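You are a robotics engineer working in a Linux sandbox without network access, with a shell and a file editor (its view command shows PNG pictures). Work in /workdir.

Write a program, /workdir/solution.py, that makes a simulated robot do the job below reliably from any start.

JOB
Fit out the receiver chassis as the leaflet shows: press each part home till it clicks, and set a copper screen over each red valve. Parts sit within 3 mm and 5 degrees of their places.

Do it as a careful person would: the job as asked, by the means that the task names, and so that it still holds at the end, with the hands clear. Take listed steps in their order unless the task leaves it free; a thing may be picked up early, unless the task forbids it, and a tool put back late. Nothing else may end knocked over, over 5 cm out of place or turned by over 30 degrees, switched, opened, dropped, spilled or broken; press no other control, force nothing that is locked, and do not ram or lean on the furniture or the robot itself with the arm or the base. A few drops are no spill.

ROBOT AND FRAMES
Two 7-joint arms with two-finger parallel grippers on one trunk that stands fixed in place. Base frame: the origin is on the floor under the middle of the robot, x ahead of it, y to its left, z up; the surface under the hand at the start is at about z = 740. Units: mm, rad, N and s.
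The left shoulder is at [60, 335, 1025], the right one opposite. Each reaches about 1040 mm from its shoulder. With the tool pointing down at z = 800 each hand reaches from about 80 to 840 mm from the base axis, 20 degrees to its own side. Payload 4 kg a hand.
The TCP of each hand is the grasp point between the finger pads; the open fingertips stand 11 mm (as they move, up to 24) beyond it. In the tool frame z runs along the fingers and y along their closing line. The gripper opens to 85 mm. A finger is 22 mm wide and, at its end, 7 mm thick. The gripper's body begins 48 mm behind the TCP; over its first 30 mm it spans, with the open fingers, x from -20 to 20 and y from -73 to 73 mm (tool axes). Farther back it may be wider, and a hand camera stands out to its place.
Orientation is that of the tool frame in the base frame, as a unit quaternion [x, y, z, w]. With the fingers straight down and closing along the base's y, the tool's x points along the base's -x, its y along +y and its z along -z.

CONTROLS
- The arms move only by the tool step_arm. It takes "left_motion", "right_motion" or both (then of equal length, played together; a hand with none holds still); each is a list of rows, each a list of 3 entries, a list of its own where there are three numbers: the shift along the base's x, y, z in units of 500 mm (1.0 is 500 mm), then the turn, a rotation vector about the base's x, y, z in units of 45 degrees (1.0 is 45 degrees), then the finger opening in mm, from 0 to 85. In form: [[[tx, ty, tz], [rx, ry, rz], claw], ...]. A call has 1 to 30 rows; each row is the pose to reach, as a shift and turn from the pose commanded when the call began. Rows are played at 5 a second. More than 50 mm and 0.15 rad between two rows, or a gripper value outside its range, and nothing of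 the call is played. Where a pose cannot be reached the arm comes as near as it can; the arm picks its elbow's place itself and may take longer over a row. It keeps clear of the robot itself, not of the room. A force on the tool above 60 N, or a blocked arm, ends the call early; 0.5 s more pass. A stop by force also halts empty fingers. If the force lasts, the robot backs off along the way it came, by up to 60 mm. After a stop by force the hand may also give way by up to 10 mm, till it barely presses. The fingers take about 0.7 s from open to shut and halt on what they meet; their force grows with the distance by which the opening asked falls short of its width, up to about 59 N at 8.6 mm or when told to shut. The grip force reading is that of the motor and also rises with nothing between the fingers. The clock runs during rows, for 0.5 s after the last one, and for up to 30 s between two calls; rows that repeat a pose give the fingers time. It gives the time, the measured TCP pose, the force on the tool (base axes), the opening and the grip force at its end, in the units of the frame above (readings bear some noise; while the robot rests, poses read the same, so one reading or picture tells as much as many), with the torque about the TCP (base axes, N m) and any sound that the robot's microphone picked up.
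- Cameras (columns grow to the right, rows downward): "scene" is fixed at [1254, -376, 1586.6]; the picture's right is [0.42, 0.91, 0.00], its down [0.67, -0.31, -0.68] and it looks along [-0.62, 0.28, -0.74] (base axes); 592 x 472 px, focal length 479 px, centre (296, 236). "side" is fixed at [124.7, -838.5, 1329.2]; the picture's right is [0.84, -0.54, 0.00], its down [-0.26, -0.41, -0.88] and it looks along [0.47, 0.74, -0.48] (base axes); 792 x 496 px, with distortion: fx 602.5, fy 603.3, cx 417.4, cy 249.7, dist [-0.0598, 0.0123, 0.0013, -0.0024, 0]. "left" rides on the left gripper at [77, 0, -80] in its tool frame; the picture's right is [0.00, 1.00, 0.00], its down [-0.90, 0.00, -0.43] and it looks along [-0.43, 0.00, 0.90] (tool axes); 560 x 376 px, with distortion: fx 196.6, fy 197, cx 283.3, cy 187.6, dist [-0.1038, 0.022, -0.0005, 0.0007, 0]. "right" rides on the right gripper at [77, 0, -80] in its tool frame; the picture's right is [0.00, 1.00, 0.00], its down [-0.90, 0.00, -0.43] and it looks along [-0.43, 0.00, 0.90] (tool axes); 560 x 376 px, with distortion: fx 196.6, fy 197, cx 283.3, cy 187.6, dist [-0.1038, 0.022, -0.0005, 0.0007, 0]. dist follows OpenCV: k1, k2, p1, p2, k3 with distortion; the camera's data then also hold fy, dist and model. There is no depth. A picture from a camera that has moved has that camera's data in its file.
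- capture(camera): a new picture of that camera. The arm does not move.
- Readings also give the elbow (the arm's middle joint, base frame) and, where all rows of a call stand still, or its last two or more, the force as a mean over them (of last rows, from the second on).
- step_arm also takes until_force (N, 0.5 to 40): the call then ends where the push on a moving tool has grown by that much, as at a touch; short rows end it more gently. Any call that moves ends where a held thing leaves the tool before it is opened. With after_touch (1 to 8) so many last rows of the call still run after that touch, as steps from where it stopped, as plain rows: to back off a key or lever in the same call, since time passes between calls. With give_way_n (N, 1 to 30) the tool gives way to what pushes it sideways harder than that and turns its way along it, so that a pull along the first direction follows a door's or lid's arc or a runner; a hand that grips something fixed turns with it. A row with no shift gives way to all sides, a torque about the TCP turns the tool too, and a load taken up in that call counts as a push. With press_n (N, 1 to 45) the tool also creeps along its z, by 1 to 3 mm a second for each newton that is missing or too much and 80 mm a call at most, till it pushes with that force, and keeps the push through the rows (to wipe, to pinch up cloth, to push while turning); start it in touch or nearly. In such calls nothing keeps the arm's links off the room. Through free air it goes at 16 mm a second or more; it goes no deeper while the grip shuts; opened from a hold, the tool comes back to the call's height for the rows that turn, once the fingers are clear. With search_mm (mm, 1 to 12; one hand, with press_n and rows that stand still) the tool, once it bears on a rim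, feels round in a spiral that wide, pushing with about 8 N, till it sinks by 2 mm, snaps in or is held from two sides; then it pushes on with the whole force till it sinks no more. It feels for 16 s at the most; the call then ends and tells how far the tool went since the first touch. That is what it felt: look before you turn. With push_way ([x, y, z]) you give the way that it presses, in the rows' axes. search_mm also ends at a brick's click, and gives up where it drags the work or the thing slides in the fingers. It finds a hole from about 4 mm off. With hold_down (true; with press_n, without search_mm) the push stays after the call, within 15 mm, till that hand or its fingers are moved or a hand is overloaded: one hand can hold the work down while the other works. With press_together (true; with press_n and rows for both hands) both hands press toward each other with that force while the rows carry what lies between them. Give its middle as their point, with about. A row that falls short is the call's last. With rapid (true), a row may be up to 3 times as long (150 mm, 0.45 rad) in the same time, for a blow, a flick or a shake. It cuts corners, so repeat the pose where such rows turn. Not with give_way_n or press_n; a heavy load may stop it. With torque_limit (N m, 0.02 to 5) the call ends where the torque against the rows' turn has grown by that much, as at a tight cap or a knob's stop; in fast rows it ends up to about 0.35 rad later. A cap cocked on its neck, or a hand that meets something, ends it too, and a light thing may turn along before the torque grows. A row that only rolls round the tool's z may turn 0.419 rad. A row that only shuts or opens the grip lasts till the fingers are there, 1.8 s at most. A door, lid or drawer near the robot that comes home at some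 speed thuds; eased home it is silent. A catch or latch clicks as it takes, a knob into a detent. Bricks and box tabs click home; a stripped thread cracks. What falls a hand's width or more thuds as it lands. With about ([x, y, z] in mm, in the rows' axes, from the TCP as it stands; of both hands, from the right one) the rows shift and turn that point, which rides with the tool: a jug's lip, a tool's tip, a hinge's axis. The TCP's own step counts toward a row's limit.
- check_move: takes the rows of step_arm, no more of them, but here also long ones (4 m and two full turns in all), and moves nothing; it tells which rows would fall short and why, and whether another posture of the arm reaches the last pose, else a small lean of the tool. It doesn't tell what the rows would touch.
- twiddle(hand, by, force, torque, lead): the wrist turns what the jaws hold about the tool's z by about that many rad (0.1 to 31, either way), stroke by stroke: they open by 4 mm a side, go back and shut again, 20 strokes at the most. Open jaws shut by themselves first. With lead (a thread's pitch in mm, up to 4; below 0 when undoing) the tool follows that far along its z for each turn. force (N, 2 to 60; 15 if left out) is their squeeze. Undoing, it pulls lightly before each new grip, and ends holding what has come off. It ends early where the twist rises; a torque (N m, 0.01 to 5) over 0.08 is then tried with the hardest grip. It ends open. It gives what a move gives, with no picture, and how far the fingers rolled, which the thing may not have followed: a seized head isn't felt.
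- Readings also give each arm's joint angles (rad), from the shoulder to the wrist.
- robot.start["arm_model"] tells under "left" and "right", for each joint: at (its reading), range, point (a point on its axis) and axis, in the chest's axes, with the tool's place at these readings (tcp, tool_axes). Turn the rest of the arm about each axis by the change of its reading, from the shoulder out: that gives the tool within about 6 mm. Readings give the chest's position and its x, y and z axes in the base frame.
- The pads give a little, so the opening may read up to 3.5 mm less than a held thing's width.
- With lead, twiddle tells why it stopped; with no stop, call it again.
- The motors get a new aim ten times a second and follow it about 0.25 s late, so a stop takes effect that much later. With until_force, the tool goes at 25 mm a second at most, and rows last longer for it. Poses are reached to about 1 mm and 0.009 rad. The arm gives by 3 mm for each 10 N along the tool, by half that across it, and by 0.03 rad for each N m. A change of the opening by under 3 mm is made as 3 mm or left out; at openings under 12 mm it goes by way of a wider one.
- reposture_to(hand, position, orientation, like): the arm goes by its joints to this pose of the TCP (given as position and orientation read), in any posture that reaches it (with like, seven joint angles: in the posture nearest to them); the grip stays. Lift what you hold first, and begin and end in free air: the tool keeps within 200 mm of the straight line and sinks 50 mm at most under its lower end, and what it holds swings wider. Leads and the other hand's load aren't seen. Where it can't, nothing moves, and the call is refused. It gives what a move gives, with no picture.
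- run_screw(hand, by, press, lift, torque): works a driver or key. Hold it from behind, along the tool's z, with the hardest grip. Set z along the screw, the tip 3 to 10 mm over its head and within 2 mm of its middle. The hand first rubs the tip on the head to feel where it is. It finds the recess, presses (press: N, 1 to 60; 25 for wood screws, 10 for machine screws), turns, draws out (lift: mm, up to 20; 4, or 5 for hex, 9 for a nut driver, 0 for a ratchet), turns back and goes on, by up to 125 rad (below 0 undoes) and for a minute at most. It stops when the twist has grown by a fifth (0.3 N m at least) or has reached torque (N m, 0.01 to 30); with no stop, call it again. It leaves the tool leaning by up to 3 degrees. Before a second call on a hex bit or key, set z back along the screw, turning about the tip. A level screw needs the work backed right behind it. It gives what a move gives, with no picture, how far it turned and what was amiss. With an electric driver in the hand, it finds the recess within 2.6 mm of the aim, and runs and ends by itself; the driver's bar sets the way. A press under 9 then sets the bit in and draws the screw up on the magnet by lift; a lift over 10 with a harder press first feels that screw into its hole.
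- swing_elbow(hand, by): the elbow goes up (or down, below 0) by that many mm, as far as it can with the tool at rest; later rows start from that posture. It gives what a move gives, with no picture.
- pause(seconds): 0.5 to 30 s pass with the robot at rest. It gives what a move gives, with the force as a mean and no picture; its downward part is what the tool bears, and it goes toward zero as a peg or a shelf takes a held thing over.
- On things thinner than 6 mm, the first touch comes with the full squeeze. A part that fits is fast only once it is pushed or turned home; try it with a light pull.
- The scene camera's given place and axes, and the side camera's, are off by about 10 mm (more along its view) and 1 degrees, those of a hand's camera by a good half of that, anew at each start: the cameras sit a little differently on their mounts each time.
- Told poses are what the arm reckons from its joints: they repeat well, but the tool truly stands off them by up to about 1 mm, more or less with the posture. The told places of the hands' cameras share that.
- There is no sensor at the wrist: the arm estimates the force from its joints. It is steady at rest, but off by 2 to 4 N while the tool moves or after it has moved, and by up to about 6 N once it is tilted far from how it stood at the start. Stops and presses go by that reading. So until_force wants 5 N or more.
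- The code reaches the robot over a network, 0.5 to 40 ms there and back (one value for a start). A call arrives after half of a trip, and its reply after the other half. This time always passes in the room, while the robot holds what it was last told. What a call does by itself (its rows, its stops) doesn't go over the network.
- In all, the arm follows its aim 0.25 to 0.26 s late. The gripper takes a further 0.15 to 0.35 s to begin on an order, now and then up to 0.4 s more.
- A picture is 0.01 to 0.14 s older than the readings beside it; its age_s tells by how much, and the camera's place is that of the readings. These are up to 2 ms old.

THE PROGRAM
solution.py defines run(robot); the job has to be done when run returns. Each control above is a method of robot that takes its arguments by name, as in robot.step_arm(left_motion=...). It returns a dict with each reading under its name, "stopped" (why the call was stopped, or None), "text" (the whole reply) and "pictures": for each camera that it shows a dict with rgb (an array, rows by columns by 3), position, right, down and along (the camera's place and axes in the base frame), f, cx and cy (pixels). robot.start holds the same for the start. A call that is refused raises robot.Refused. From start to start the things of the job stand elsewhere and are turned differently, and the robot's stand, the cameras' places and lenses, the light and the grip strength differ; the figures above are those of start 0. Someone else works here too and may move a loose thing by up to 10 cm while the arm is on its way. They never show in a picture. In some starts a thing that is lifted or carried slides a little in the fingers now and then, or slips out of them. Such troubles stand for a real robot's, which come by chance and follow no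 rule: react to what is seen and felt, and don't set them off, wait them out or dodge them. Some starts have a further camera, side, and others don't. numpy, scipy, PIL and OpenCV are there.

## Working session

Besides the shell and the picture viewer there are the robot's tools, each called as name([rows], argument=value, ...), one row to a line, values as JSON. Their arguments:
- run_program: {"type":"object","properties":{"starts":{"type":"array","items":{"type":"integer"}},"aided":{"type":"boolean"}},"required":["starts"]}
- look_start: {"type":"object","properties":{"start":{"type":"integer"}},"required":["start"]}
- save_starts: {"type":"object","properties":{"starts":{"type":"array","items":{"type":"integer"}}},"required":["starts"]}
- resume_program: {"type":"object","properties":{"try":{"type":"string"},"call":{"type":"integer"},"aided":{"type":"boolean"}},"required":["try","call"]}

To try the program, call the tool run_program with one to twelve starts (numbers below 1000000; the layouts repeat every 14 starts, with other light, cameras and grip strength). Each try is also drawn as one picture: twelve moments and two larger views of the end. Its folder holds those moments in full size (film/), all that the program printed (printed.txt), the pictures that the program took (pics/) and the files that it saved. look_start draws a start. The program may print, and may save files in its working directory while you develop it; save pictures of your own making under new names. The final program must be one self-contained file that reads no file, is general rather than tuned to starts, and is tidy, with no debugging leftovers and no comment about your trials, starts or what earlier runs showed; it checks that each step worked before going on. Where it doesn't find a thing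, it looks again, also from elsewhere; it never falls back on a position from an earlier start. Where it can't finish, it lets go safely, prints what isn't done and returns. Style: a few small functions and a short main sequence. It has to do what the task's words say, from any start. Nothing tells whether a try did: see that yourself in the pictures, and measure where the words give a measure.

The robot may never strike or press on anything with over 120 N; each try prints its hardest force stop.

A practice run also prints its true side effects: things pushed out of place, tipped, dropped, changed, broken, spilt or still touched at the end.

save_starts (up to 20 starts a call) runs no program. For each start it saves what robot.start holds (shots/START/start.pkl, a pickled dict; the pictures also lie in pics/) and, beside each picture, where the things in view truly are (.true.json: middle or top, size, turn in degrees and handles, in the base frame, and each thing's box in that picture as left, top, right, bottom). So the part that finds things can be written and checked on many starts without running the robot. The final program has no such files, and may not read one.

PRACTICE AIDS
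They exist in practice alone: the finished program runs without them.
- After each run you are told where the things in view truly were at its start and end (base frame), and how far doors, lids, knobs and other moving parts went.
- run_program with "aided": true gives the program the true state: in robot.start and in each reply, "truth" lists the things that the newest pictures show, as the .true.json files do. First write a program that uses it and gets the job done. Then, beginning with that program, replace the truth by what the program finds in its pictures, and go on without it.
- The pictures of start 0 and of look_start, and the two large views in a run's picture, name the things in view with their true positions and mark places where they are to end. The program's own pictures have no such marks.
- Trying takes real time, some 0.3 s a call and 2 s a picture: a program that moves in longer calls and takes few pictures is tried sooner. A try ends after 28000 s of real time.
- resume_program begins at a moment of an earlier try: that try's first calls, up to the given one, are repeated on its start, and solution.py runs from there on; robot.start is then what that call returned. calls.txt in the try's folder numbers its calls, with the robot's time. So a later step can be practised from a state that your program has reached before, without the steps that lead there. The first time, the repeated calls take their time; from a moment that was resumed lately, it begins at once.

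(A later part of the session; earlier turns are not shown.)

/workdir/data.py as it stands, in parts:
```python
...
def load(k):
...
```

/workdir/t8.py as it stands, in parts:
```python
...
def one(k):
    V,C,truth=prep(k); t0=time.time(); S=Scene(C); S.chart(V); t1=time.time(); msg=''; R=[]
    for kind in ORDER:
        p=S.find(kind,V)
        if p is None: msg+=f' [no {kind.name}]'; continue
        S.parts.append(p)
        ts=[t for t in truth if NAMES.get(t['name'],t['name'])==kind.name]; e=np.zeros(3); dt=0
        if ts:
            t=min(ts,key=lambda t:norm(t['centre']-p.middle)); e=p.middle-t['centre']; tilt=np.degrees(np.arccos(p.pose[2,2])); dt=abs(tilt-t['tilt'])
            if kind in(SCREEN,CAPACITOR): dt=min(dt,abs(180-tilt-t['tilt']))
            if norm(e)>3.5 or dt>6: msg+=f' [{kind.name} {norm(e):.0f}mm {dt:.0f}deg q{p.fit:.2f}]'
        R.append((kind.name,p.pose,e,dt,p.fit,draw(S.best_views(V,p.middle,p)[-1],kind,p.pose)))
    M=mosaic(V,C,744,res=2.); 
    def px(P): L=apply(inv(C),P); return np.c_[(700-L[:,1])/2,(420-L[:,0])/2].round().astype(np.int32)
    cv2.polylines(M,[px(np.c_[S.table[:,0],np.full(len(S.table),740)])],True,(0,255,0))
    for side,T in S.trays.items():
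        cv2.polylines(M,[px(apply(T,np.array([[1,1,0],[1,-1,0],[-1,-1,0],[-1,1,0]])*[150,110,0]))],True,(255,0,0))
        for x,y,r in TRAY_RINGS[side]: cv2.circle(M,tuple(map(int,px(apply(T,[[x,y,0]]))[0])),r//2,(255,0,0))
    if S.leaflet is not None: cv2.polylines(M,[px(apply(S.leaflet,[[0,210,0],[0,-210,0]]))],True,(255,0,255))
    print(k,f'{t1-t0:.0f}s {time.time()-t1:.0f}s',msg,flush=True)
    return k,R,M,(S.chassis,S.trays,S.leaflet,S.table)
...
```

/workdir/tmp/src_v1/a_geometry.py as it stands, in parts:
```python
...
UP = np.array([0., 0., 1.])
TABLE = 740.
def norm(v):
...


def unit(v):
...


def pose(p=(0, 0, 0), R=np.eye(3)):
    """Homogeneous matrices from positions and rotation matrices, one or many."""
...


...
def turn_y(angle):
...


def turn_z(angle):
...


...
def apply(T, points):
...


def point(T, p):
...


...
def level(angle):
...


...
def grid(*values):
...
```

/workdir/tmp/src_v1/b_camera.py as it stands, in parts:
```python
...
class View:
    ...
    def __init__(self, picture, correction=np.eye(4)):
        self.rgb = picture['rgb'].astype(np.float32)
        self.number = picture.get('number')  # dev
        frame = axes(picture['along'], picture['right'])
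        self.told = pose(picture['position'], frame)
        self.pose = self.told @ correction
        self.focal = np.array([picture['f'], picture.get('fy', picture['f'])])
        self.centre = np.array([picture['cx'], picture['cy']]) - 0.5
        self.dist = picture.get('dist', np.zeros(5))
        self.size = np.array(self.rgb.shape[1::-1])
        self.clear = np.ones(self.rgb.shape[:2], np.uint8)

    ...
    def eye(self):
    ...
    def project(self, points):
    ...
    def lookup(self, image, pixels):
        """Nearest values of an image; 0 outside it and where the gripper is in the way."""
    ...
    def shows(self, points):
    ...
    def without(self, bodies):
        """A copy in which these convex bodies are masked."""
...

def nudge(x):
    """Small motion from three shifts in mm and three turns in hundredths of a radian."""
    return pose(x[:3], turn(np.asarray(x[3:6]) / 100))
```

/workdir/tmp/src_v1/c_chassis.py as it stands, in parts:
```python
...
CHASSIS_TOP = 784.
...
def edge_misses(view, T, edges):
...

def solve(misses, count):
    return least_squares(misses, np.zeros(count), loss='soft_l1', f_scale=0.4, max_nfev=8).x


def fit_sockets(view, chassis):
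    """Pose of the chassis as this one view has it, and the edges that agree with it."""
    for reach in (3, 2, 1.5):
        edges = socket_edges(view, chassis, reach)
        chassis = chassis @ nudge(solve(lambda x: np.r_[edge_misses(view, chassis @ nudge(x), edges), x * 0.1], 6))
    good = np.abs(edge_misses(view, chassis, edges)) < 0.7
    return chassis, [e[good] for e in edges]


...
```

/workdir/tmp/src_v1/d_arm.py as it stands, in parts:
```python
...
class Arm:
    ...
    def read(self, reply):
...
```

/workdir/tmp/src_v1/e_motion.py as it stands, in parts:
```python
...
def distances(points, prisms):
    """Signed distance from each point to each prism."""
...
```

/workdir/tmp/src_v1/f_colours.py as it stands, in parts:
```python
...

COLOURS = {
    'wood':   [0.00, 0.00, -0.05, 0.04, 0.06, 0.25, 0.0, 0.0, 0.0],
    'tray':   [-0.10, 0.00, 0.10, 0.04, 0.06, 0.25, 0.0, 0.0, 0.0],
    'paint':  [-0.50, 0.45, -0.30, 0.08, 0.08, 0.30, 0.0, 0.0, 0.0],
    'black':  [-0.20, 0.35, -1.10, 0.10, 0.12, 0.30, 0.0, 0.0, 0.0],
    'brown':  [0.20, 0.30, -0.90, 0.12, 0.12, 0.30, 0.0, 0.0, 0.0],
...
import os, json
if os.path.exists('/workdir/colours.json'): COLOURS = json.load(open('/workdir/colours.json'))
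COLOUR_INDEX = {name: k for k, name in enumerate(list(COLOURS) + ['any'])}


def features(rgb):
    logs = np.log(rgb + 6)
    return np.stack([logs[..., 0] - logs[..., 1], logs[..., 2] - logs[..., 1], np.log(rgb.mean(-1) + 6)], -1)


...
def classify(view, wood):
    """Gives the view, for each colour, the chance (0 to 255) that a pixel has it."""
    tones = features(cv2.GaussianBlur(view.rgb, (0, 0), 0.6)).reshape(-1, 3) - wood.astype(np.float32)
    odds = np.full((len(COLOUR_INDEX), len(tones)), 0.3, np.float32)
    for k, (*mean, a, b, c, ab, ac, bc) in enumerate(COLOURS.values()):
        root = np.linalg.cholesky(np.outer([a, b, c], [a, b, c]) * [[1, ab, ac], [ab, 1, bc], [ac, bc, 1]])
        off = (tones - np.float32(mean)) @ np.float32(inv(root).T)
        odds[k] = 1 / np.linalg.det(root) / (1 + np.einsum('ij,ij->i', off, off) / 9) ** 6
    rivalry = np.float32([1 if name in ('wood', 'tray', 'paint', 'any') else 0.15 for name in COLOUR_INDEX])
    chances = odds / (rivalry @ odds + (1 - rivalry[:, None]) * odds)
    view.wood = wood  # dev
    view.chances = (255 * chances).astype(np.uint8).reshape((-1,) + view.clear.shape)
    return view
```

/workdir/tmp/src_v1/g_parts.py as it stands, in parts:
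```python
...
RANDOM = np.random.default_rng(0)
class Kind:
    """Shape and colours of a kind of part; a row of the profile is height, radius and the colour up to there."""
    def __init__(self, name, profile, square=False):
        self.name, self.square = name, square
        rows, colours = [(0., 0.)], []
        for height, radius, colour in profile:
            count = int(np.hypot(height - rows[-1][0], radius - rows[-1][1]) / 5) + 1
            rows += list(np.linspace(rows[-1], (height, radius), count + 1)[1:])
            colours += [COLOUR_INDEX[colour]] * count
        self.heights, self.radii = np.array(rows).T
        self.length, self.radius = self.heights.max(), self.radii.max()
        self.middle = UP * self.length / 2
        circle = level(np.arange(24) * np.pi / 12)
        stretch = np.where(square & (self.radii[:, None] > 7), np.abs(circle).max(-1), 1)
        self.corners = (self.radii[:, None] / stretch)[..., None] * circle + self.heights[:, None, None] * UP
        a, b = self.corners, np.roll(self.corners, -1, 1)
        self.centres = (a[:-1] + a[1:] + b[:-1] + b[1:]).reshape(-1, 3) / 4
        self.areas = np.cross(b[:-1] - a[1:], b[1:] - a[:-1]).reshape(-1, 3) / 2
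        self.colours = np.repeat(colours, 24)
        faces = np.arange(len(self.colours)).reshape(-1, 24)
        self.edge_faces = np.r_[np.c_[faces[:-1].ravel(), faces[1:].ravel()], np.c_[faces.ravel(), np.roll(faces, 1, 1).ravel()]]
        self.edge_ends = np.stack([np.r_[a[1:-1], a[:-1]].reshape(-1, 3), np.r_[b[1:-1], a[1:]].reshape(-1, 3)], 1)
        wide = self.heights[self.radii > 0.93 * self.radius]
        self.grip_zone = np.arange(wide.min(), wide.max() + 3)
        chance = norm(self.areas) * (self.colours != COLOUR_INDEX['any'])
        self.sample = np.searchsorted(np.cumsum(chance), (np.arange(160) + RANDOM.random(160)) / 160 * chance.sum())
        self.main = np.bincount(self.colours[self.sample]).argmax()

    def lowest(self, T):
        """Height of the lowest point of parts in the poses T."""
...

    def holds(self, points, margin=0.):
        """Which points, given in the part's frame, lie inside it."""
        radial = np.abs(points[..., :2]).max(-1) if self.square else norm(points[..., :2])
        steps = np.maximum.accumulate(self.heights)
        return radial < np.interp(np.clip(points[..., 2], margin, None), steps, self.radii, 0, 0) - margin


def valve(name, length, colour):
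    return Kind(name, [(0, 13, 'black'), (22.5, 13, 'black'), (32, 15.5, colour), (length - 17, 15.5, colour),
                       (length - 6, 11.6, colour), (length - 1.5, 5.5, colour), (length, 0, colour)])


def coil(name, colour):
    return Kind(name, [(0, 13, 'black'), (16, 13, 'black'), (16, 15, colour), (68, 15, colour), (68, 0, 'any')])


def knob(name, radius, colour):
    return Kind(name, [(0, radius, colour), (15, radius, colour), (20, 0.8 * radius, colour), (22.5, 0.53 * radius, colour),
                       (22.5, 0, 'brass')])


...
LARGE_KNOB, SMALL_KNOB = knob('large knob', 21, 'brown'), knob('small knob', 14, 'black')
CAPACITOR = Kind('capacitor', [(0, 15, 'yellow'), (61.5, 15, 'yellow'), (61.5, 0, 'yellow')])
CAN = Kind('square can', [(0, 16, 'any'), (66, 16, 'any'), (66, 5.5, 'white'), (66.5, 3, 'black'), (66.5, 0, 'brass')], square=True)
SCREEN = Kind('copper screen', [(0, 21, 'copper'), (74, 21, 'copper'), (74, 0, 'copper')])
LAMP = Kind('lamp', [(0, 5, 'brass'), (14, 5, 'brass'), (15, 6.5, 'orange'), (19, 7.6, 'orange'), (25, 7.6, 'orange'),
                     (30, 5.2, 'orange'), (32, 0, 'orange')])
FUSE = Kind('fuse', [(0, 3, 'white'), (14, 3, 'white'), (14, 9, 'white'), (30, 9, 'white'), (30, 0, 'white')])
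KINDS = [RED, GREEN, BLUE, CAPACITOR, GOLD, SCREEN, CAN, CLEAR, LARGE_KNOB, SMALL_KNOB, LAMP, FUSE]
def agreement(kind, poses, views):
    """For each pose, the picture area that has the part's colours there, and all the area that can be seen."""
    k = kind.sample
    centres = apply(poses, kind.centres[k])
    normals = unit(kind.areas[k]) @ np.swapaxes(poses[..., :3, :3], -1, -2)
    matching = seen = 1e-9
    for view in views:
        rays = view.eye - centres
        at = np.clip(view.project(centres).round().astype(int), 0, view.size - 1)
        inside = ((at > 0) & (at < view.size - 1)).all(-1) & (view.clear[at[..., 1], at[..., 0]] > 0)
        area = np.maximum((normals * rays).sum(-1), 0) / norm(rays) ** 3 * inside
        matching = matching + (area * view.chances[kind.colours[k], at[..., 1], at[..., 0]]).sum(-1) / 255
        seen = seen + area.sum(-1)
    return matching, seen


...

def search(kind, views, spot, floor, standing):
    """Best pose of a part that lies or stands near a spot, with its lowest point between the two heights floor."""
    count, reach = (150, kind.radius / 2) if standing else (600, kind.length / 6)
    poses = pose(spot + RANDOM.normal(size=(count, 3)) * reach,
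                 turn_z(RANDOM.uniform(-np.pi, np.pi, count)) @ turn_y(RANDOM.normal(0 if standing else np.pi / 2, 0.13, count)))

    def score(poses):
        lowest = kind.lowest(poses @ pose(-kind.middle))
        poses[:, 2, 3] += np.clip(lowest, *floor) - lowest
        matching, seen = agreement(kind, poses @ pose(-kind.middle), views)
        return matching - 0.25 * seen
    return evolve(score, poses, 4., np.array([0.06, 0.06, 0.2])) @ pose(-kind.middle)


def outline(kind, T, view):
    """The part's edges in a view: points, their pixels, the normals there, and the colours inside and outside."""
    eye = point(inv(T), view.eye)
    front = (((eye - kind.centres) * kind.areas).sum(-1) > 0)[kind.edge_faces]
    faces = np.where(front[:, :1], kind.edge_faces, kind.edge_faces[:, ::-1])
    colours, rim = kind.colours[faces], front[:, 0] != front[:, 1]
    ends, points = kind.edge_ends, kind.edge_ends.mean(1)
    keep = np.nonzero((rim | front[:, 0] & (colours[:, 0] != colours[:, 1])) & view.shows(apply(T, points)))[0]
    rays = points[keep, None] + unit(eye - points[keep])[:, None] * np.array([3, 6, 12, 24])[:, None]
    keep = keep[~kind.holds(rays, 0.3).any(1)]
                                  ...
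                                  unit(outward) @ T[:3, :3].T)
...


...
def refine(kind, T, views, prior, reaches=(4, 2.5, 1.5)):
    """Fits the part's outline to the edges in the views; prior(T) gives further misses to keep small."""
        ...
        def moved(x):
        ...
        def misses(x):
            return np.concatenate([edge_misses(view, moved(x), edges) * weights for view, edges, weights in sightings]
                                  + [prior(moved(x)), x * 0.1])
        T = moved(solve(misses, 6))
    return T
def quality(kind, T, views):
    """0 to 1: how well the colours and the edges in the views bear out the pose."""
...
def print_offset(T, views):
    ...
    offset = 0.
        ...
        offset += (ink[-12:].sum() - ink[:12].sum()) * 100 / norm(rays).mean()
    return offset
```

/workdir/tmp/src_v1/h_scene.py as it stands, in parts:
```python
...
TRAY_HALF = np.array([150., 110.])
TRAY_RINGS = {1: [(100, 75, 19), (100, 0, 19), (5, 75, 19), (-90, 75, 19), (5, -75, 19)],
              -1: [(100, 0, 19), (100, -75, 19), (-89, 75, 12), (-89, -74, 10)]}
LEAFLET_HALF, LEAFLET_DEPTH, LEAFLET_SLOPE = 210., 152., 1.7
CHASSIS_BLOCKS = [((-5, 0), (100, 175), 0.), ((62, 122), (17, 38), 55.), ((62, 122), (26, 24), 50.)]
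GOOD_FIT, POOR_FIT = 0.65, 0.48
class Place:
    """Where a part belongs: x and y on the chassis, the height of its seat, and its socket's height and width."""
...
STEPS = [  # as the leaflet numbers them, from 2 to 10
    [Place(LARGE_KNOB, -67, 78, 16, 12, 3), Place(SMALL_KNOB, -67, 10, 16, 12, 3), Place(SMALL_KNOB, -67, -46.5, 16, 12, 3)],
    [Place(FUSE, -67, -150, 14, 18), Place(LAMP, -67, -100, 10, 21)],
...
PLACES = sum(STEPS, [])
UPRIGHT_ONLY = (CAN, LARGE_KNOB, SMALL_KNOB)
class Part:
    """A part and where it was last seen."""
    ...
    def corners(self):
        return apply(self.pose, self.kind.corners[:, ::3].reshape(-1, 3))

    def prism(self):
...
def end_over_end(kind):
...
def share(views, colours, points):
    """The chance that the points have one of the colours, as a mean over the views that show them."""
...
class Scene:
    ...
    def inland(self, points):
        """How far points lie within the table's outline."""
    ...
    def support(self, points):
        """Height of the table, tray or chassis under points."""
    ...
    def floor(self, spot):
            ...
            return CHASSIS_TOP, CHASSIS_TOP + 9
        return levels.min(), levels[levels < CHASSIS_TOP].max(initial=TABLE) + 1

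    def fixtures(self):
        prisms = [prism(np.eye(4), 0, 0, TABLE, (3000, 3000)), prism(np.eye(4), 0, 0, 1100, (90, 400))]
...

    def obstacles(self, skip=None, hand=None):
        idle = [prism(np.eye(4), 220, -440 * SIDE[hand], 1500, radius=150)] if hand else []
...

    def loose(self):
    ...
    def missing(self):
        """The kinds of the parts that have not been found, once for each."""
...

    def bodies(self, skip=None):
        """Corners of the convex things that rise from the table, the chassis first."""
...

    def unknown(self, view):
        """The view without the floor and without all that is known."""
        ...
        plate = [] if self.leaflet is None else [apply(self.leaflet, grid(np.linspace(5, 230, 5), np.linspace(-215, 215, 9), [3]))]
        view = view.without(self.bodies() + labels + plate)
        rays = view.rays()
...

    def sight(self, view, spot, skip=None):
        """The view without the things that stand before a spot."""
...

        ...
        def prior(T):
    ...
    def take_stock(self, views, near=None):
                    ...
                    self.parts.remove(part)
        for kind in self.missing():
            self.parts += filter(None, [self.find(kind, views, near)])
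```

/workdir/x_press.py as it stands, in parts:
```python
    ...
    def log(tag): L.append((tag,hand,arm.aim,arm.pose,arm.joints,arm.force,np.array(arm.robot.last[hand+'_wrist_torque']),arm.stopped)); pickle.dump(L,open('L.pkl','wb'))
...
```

```bash
cd /workdir; python - <<'E'
import json,re
c=json.load(open('colours.json')); c['metal']=[-0.22,0.37,0.15,0.04,0.05,0.42,-0.6,-0.65,0.65]; json.dump(c,open('colours.json','w'))
def sub(f,a,b,n=1):
    s=open('src/'+f).read(); assert s.count(a)>=1,(f,a); open('src/'+f,'w').write(s.replace(a,b) if n==0 else s.replace(a,b,n))
# colours inline
s=open('src/f_colours.py').read()
i,j=s.index('COLOURS = {'),s.index('COLOUR_INDEX')
s=s[:i]+'COLOURS = {\n'+''.join(f"    {(repr(k)+':'):9s} [{', '.join(f'{x:.2f}' for x in v)}],\n" for k,v in c.items())+'}\n'+s[j:]
s=s.replace("np.log(rgb + 6)","np.log(rgb + np.float32(6))").replace("np.log(rgb.mean(-1) + 6)","np.log(rgb.mean(-1, dtype=np.float32) + 6)")
s=s.replace("""    chances = odds / (rivalry @ odds + (1 - rivalry[:, None]) * odds)
    view.wood = wood  # dev
    view.chances = (255 * chances).astype(np.uint8).reshape((-1,) + view.clear.shape)
""","""    rivals = rivalry @ odds
    view.chances = np.array([np.uint8(255 * own / (rivals + (1 - weight) * own)).reshape(view.clear.shape)
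                             for own, weight in zip(odds, rivalry)])
    view.wood = wood  # dev
""")
open('src/f_colours.py','w').write(s)

sub('b_camera.py','''def nudge(x):''','''def solve(misses, prior):
    """The six numbers that keep both lists of misses small; outliers in the first list count for little."""
    def linear(function):
        at = function(np.zeros(6))
        return at, np.array([function(step) - at for step in np.eye(6) * 0.01]).T * 100
    (r, J), (p, P), x = linear(misses), linear(prior), np.zeros(6)
    for scale in (3, 2, 1.2, 0.8, 0.6, 0.6):
        weighted = J.T / (1 + ((r + J @ x) / scale) ** 2)
        x = -np.linalg.solve(weighted @ J + P.T @ P + 0.02 * np.eye(6), weighted @ r + P.T @ p)
    return x


def nudge(x):''')
sub('c_chassis.py','''def solve(misses, count):
    return least_squares(misses, np.zeros(count), loss='soft_l1', f_scale=0.4, max_nfev=8).x


''','')
sub('c_chassis.py',"solve(lambda x: np.r_[edge_misses(view, chassis @ nudge(x), edges), x * 0.1], 6)","solve(lambda x: edge_misses(view, chassis @ nudge(x), edges), lambda x: x * 0.1)")

sub('g_parts.py','''        chance = norm(self.areas) * (self.colours != COLOUR_INDEX['any'])
''','''        chance = norm(self.areas) * (self.colours != ANY) * np.where(square & (self.areas[:, 2] > 0), 3, 1)
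''')
sub('g_parts.py','''    def holds(self''','''    def telling(self, normals):
        """Which faces show the part's own colours; the can's metal does so only where it faces up."""
        return (normals[..., 2] > 0.6) | (not self.square)

    def holds(self''')
sub('f_colours.py',"COLOUR_INDEX = {name: k for k, name in enumerate(list(COLOURS) + ['any'])}\n","COLOUR_INDEX = {name: k for k, name in enumerate(list(COLOURS) + ['any'])}\nANY = COLOUR_INDEX['any']\n")
sub('g_parts.py',"COLOUR_INDEX['any']","ANY",0)
sub('g_parts.py',"""    return Kind(name, [(0, 13, 'black'), (22.5, 13, 'black'), (32, 15.5, colour), (length - 17, 15.5, colour),
                       (length - 6, 11.6, colour), (length - 1.5, 5.5, colour), (length, 0, colour)])""",
"""    return Kind(name, [(0, 13, 'black'), (23, 13, 'black'), (31, 15.5, colour), (length - 17, 15.5, colour),
                       (length - 6, 11.7, colour), (length - 1.2, 5.2, colour), (length, 0, colour)])""")
sub('g_parts.py',"(16, 13, 'black'), (16, 15, colour)","(16.5, 13, 'black'), (16.5, 15, colour)")
sub('g_parts.py',"""[(0, radius, colour), (15, radius, colour), (20, 0.8 * radius, colour), (22.5, 0.53 * radius, colour),
                       (22.5, 0, 'brass')]""","""[(0, radius, colour), (16, radius, colour), (20, 0.83 * radius, colour), (22, 0.465 * radius, colour),
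                       (22, 0, 'brass')]""")
sub('g_parts.py',"[(0, 16, 'any'), (66, 16, 'any'), (66, 5.5, 'white'), (66.5, 3, 'black'), (66.5, 0, 'brass')]","[(0, 16, 'metal'), (66, 16, 'metal'), (66, 5.5, 'metal'), (66.5, 3, 'black'), (66.5, 0, 'brass')]")
sub('g_parts.py',"""[(0, 5, 'brass'), (14, 5, 'brass'), (15, 6.5, 'orange'), (19, 7.6, 'orange'), (25, 7.6, 'orange'),
                     (30, 5.2, 'orange'), (32, 0, 'orange')]""","""[(0, 5.2, 'brass'), (14, 5.2, 'brass'), (14, 8, 'orange'), (26, 8, 'orange'), (29.8, 6.9, 'orange'),
                     (32.6, 4, 'orange'), (33.6, 0, 'orange')]""")
sub('g_parts.py',"[(0, 3, 'white'), (14, 3, 'white'), (14, 9, 'white'), (30, 9, 'white'), (30, 0, 'white')]","[(0, 2.7, 'any'), (4, 2.7, 'any'), (16, 2.7, 'white'), (16, 9, 'white'), (31.6, 9, 'white'), (31.6, 0, 'white')]")
sub('g_parts.py',"norm(rays) ** 3 * inside\n","norm(rays) ** 3 * inside * kind.telling(normals)\n")
sub('g_parts.py',"""    colours, rim = kind.colours[faces], front[:, 0] != front[:, 1]
""","""    colours = np.where(kind.telling(unit(kind.areas) @ T[:3, :3].T), kind.colours, ANY)[faces]
    rim = front[:, 0] != front[:, 1]
""")
sub('g_parts.py',"""            return np.concatenate([edge_misses(view, moved(x), edges) * weights for view, edges, weights in sightings]
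                                  + [prior(moved(x)), x * 0.1])
        T = moved(solve(misses, 6))""","""            return np.concatenate([[]] + [edge_misses(view, moved(x), edges) * weights for view, edges, weights in sightings])
        T = moved(solve(misses, lambda x: np.r_[prior(moved(x)), x * 0.3]))""")
sub('g_parts.py',"def search(kind, views, spot, floor, standing):\n    \"\"\"Best pose of a part that lies or stands near a spot, with its lowest point between the two heights floor.\"\"\"\n    count, reach = (150, kind.radius / 2) if standing else (600, kind.length / 6)\n    poses = pose(spot + RANDOM.normal(size=(count, 3)) * reach,\n                 turn_z(RANDOM.uniform(-np.pi, np.pi, count)) @ turn_y(RANDOM.normal(0 if standing else np.pi / 2, 0.13, count)))\n",
"def search(kind, views, spot, floor, standing):\n    \"\"\"Best pose of a part that lies or stands near a spot, with its lowest point between the two heights floor.\"\"\"\n    count, reach = (150, kind.radius / 2) if standing else (600, kind.length / 6)\n    poses = pose(spot + RANDOM.normal(size=(count, 3)) * reach,\n                 turn_z(RANDOM.uniform(-np.pi, np.pi, count)) @ turn_y(RANDOM.normal(0 if standing else np.pi / 2, 0.13, count)))\n")
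sub('g_parts.py','''    return offset
''','''    return offset


def screw_offset(T, views):
    """How much more a lying can's upper end shows the dark ring round its screw than its lower end does."""
    circle, offset = level(np.arange(12) * np.pi / 6), 0.
    for view in views:
        for height, side in ((CAN.length, 1), (0, -1)):
            ring, face = (apply(T, radius * circle + height * UP) for radius in (4, 10))
            facing = side * unit(view.eye - ring[0]) @ T[:3, 2]
            if facing > 0.25 and view.shows(face).all():
                ring, face = (view.lookup(view.rgb[..., 0], view.project(points)) + 5. for points in (ring, face))
                offset += side * facing * (0.8 - np.percentile(ring, 30) / np.median(face))
    return offset
''')

s=open('src/h_scene.py').read()
s=s.replace("Place(SMALL_KNOB, -67, -46.5, 16, 12, 3)","Place(SMALL_KNOB, -67, -46.2, 16, 12, 3)")
s=s.replace("levels[levels < CHASSIS_TOP].max(initial=TABLE) + 1","levels[levels < CHASSIS_TOP].max(initial=TABLE)")
i,j=s.index("    def fixtures(self):"),s.index("    def obstacles(self")
s=s[:i]+'''    def uprights(self):
        """The chassis with its transformer, and the leaflet: pairs of a prism and its corners."""
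        pairs = [(prism(self.chassis, *middle, top, half), apply(self.chassis, CUBE * [*half, top / 2 + 22] + [*middle, top / 2 - 22]))
                 for middle, half, top in CHASSIS_BLOCKS]
        if self.leaflet is None:
            return pairs + [(prism(self.chassis, 290, 0, 150, (150, 280), slope=1.2), np.zeros((0, 3)))]
        half = LEAFLET_DEPTH / 2
        board = grid(np.linspace(0, LEAFLET_DEPTH, 6), np.linspace(-1, 1, 9) * LEAFLET_HALF) @ [[1, 0, LEAFLET_SLOPE], [0, 1, 0]]
        return pairs + [(prism(self.leaflet, half - 4, 0, half * LEAFLET_SLOPE, (half, LEAFLET_HALF + 5), slope=LEAFLET_SLOPE),
                         apply(self.leaflet, board))]

    def fixtures(self):
        """Prisms for the table, the robot's trunk, the chassis with its sockets, the leaflet and the trays."""
        prisms = [prism(np.eye(4), 0, 0, TABLE, (3000, 3000)), prism(np.eye(4), 0, 0, 1100, (90, 400))]
        prisms += [block for block, corners in self.uprights()]
        prisms += [prism(self.chassis, *place.at, place.rim, radius=place.width / 2) for place in PLACES]
        for side, tray in self.trays.items():
            prisms += [prism(tray, 0, 0, 0, TRAY_HALF + 1)] + [prism(tray, x, y, 8, radius=r) for x, y, r in TRAY_RINGS[side]]
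        return prisms

'''+s[j:]
i,j=s.index("    def bodies(self"),s.index("    def unknown(self")
s=s[:i]+'''    def bodies(self, skip=()):
        """All that can hide a part: the prisms, and the corners of each."""
        return zip(*self.uprights(), *[(part.prism(), part.corners) for part in self.parts if part not in skip])

'''+s[j:]
s=s.replace("view = view.without(self.bodies() + labels + plate)","view = view.without([*list(self.bodies())[1], *labels, *plate])")
i=s.index("    def sight(self")
s=s[:i]+'''    def sight(self, view, points, skip=()):
        """The view without the things that stand before any of these points."""
        rays = points[:, None] + np.arange(8, 200, 8)[:, None] * unit(view.eye - points)[:, None]
        prisms, bodies = self.bodies(skip)
        hiding = distances(rays.reshape(-1, 3), prisms).min(0) < -1
        return view.without(corners for corners, hides in zip(bodies, hiding) if hides)

    def best_views(self, views, points, skip=()):
        """The four views that show these points best."""
        def worth(view):
            return view.shows(points).mean() ** 2 / norm(view.eye - points.mean(0))
        views = [self.sight(view, points, skip) for view in sorted(views, key=worth)[-6:]]
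        return [view for view in sorted(views, key=worth)[-4:] if worth(view) > 0]

    def settle(self, kind, T, views, skip=None, trust=0.5):
        """Refines the pose of a part at rest: level on one surface, unless it is seen to be propped on something."""
        middle, down = point(T, kind.middle), np.abs(T[2, :3] * [1, 1, 1 if kind.square else 0.8]).argmax()
        floor = np.array(self.floor(middle))

        def lean(T):
            return np.delete(T[2, :3], down) if down == 2 or kind.square else T[2, 2:3]

        def near(T):
            return (point(T, kind.middle) - middle) * trust
        free = refine(kind, T, views, lambda T: np.r_[near(T), 4 * (kind.lowest(T) - np.clip(kind.lowest(T), *floor))])
        base = floor[np.abs(floor - kind.lowest(free)).argmin()]
        height = base + (kind.length / 2 if down == 2 else kind.radius)
        flat = refine(kind, free, views, lambda T: np.r_[near(T), 7 * (point(T, kind.middle)[2] - height), 1000 * lean(T)], (3, 1.5))
        props = [each for each in self.obstacles(skip) if each[6] > base + 2]
        propped = norm(lean(free)) > 0.06 and distances(Part(kind, free).corners, props).min() < 4
        return free if propped and quality(kind, free, views) > quality(kind, flat, views) + 0.02 else flat

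    def identify(self, kind, T, views, skip=None):
        """The part in this pose, settled and with its ends the right way round."""
        views = self.best_views(views, Part(kind, T).corners, [skip])
        T = self.settle(kind, T, views, skip)
        tell = {CAPACITOR: print_offset, CAN: screw_offset}.get(kind) if abs(T[2, 2]) < 0.7 else None
        part = Part(kind, T @ end_over_end(kind) if tell and tell(T, views) < 0 else T)
        part.fit = quality(kind, T, views)
        return part

    def find(self, kind, views):
        """A part of this kind that is not known yet; None if none is seen."""
        unknown = [self.unknown(view) for view in views]
        xs, ys = (np.arange(low, high, 5.) for low, high in zip(self.table.min((0, 1)), self.table.max((0, 1))))
        cells = grid(xs, ys, [0]).reshape(len(xs), len(ys), 3)
        cells[..., 2] = self.support(cells)
        valid, seeds = (self.inland(cells) > -5) & np.any([norm(cells - view.eye) < 420 for view in views], 0), []
        for standing, height in ((False, kind.radius * (1 + kind.square)), (True, kind.length * (1 if kind.square else 0.7))):
            chance = share(unknown, [list(COLOURS)[kind.main]], cells + UP * height) * valid
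            chance = cv2.GaussianBlur(chance, (0, 0), kind.radius / 12)
            chance -= 0.8 * cv2.GaussianBlur(chance, (0, 0), kind.radius / 2.5)
            tops = (chance == cv2.dilate(chance, np.ones((9, 9)))) & (chance > 0.05)
            seeds += [(value, standing, cell + UP * height) for value, cell in zip(chance[tops], cells[tops])]
        best = None
        for _, standing, spot in sorted(seeds, key=lambda seed: -seed[0])[:10]:
            if best and best.fit > GOOD_FIT and norm(spot - best.middle) > kind.length:
                continue
            bare = self.best_views(unknown, spot + CUBE * [10, 10, 5])
            part = self.identify(kind, search(kind, bare, spot, self.floor(spot), standing), views)
            part.fit = min(part.fit, quality(kind, part.pose, bare) + 0.1) * (0.9 if not standing and kind in UPRIGHT_ONLY else 1)
            if part.fit > (best.fit if best else POOR_FIT):
                best = part
        return best

    def take_stock(self, views):
        """Updates the loose parts that the views show well, and looks for the missing and the doubtful ones."""
        doubtful = []
        for part in self.loose():
            plain = self.best_views(views, part.corners, [part])
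            if sum(view.shows(part.corners).mean() for view in plain if norm(view.eye - part.middle) < 330) > 1.2:
                T = self.settle(part.kind, part.pose, plain, part)
                part.pose, part.fit = T, quality(part.kind, T, plain)
                doubtful += [part] * (part.fit < GOOD_FIT)
        self.parts = [part for part in self.parts if part not in doubtful]
        for kind in self.missing():
            self.parts += filter(None, [self.find(kind, views)])
'''
s=s.replace("doubtful += [part] * (part.fit < GOOD_FIT)","doubtful += [part] if part.fit < GOOD_FIT else []")
s=s.replace("""        for kind in self.missing():
            self.parts += filter(None, [self.find(kind, views)])
""","""        for kind in self.missing():
            self.parts += filter(None, [self.find(kind, views)])
        for part in doubtful:
            if part.kind in self.missing() and part.fit > POOR_FIT and all(norm(part.middle - other.middle) > 15 for other in self.parts):
                self.parts.append(part)
""")
s=s.replace("self.kind.corners[:, ::3].reshape(-1, 3))","self.kind.hull)")
open('src/h_scene.py','w').write(s)
sub('g_parts.py',"        a, b = self.corners, np.roll(self.corners, -1, 1)\n","        a, b = corners, np.roll(corners, -1, 1)\n        self.hull = corners[np.isin(self.heights, [row[0] for row in profile] + [self.heights[len(rows) // 2]]), ::3].reshape(-1, 3)\n")
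sub('g_parts.py',"self.corners = (self.radii","corners = (self.radii")
sub('b_camera.py',"self.rgb = picture['rgb'].astype(np.float32)","self.rgb = picture['rgb'].astype(np.float32)")
E
export OMP_NUM_THREADS=1 OPENBLAS_NUM_THREADS=1; sed -i 's/S.best_views(V,p.middle,p)/S.best_views(V,p.corners,[p])/' t8.py; python - <<'E'
from rv import *
for k in KINDS: print(k.name,len(k.hull),k.hull.min(0),k.hull.max(0),list(COLOURS)[k.main],k.grip_zone[[0,-1]])
E
time python t8.py
```

```text
red valve 88 [-15.5 -15.5   0. ] [15.5 15.5 84. ] red [31. 69.]
green coil 96 [-15. -15.   0.] [15. 15. 68.] green [16.5 70.5]
blue coil 96 [-15. -15.   0.] [15. 15. 68.] blue [16.5 70.5]
capacitor 88 [-15. -15.   0.] [15.  15.  61.5] yellow [ 0. 64.]
gold valve 88 [-15.5 -15.5   0. ] [15.5 15.5 78. ] gold [31. 63.]
copper screen 104 [-21. -21.   0.] [21. 21. 74.] copper [ 0. 76.]
square can 96 [-16. -16.   0.] [16.  16.  66.5] metal [ 0. 68.]
clear valve 88 [-15.5 -15.5   0. ] [15.5 15.5 92. ] glass [31. 77.]
large knob 96 [-21. -21.   0.] [21. 21. 22.] brown [ 0. 18.]
small knob 80 [-14. -14.   0.] [14. 14. 22.] black [ 0. 18.]
lamp 72 [-8. -8.  0.] [ 8.   8.  33.6] orange [14. 28.]
fuse 72 [-9. -9.  0.] [ 9.   9.  31.6] white [16. 34.]
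101 2s 46s 
100 2s 53s  [large knob 9mm 89deg q0.62]
102 2s 39s 
103 1s 50s  [no small knob]
104 1s 40s  [blue coil 16mm 0deg q0.75] [clear valve 7mm 1deg q0.51]
105 1s 39s  [blue coil 8mm 0deg q0.80]
106 1s 38s 
107 1s 42s 
108 1s 41s  [red valve 4mm 0deg q0.67] [capacitor 5mm 3deg q0.73]
109 1s 42s 
110 2s 47s 
111 2s 48s 
red valve      24 err,z,axial,tilt,q [1.05 0.26 0.29 0.   0.82] minq 0.67
green coil     12 err,z,axial,tilt,q [ 0.9  -0.09 -0.54  0.    0.77] minq 0.71
blue coil      12 err,z,axial,tilt,q [ 0.72 -0.04 -0.16  0.    0.81] minq 0.75
capacitor      24 err,z,axial,tilt,q [ 0.93 -0.02 -0.07  0.    0.75] minq 0.59
gold valve     12 err,z,axial,tilt,q [1.28 0.33 0.5  0.   0.79] minq 0.7
copper screen  24 err,z,axial,tilt,q [ 0.91 -0.03 -0.04  0.    0.85] minq 0.68
square can     24 err,z,axial,tilt,q [ 0.85 -0.5  -0.5   0.    0.65] minq 0.51
clear valve    24 err,z,axial,tilt,q [1.16 0.41 0.65 0.   0.69] minq 0.51
large knob     12 err,z,axial,tilt,q [0.8  0.08 0.05 0.   0.89] minq 0.62
small knob     23 err,z,axial,tilt,q [0.81 0.02 0.02 0.   0.86] minq 0.59
lamp           12 err,z,axial,tilt,q [0.   0.   0.   0.   0.73] minq 0.59
fuse           12 err,z,axial,tilt,q [0.   0.   0.   0.   0.74] minq 0.63
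real	5m1.464s
user	9m3.962s
sys	0m7.263s
```

```bash
cd /workdir; ls; wc -l src/*.py
```

```text
__pycache__
bias.py
cam0.py
colours.json
data.py
exp.py
fake.py
fit0.py
fit1.py
kin.py
kin0.py
kin1.py
m1.py
m2.py
m3.py
m4.py
meas0.py
pics
runs
rv.py
shots
solution.py
src
start0
t1.py
t10.py
t11.py
t12.py
t13.py
t14.py
t15.py
t16.py
t17.py
t18.py
t19.py
t2.py
t3.py
t4.py
t5.py
t6.py
t7.py
t8.py
t9.py
tmp
train.py
train2.py
v1.py
v2.py
view.py
x_press.py
  128 src/a_geometry.py
  104 src/b_camera.py
  123 src/c_chassis.py
   95 src/d_arm.py
   99 src/e_motion.py
   56 src/f_colours.py
  207 src/g_parts.py
  266 src/h_scene.py
  158 src/i_plan.py
  152 src/j_look.py
  185 src/k_act.py
   57 src/x_collect.py
   25 src/x_dev.py
 1655 total
```

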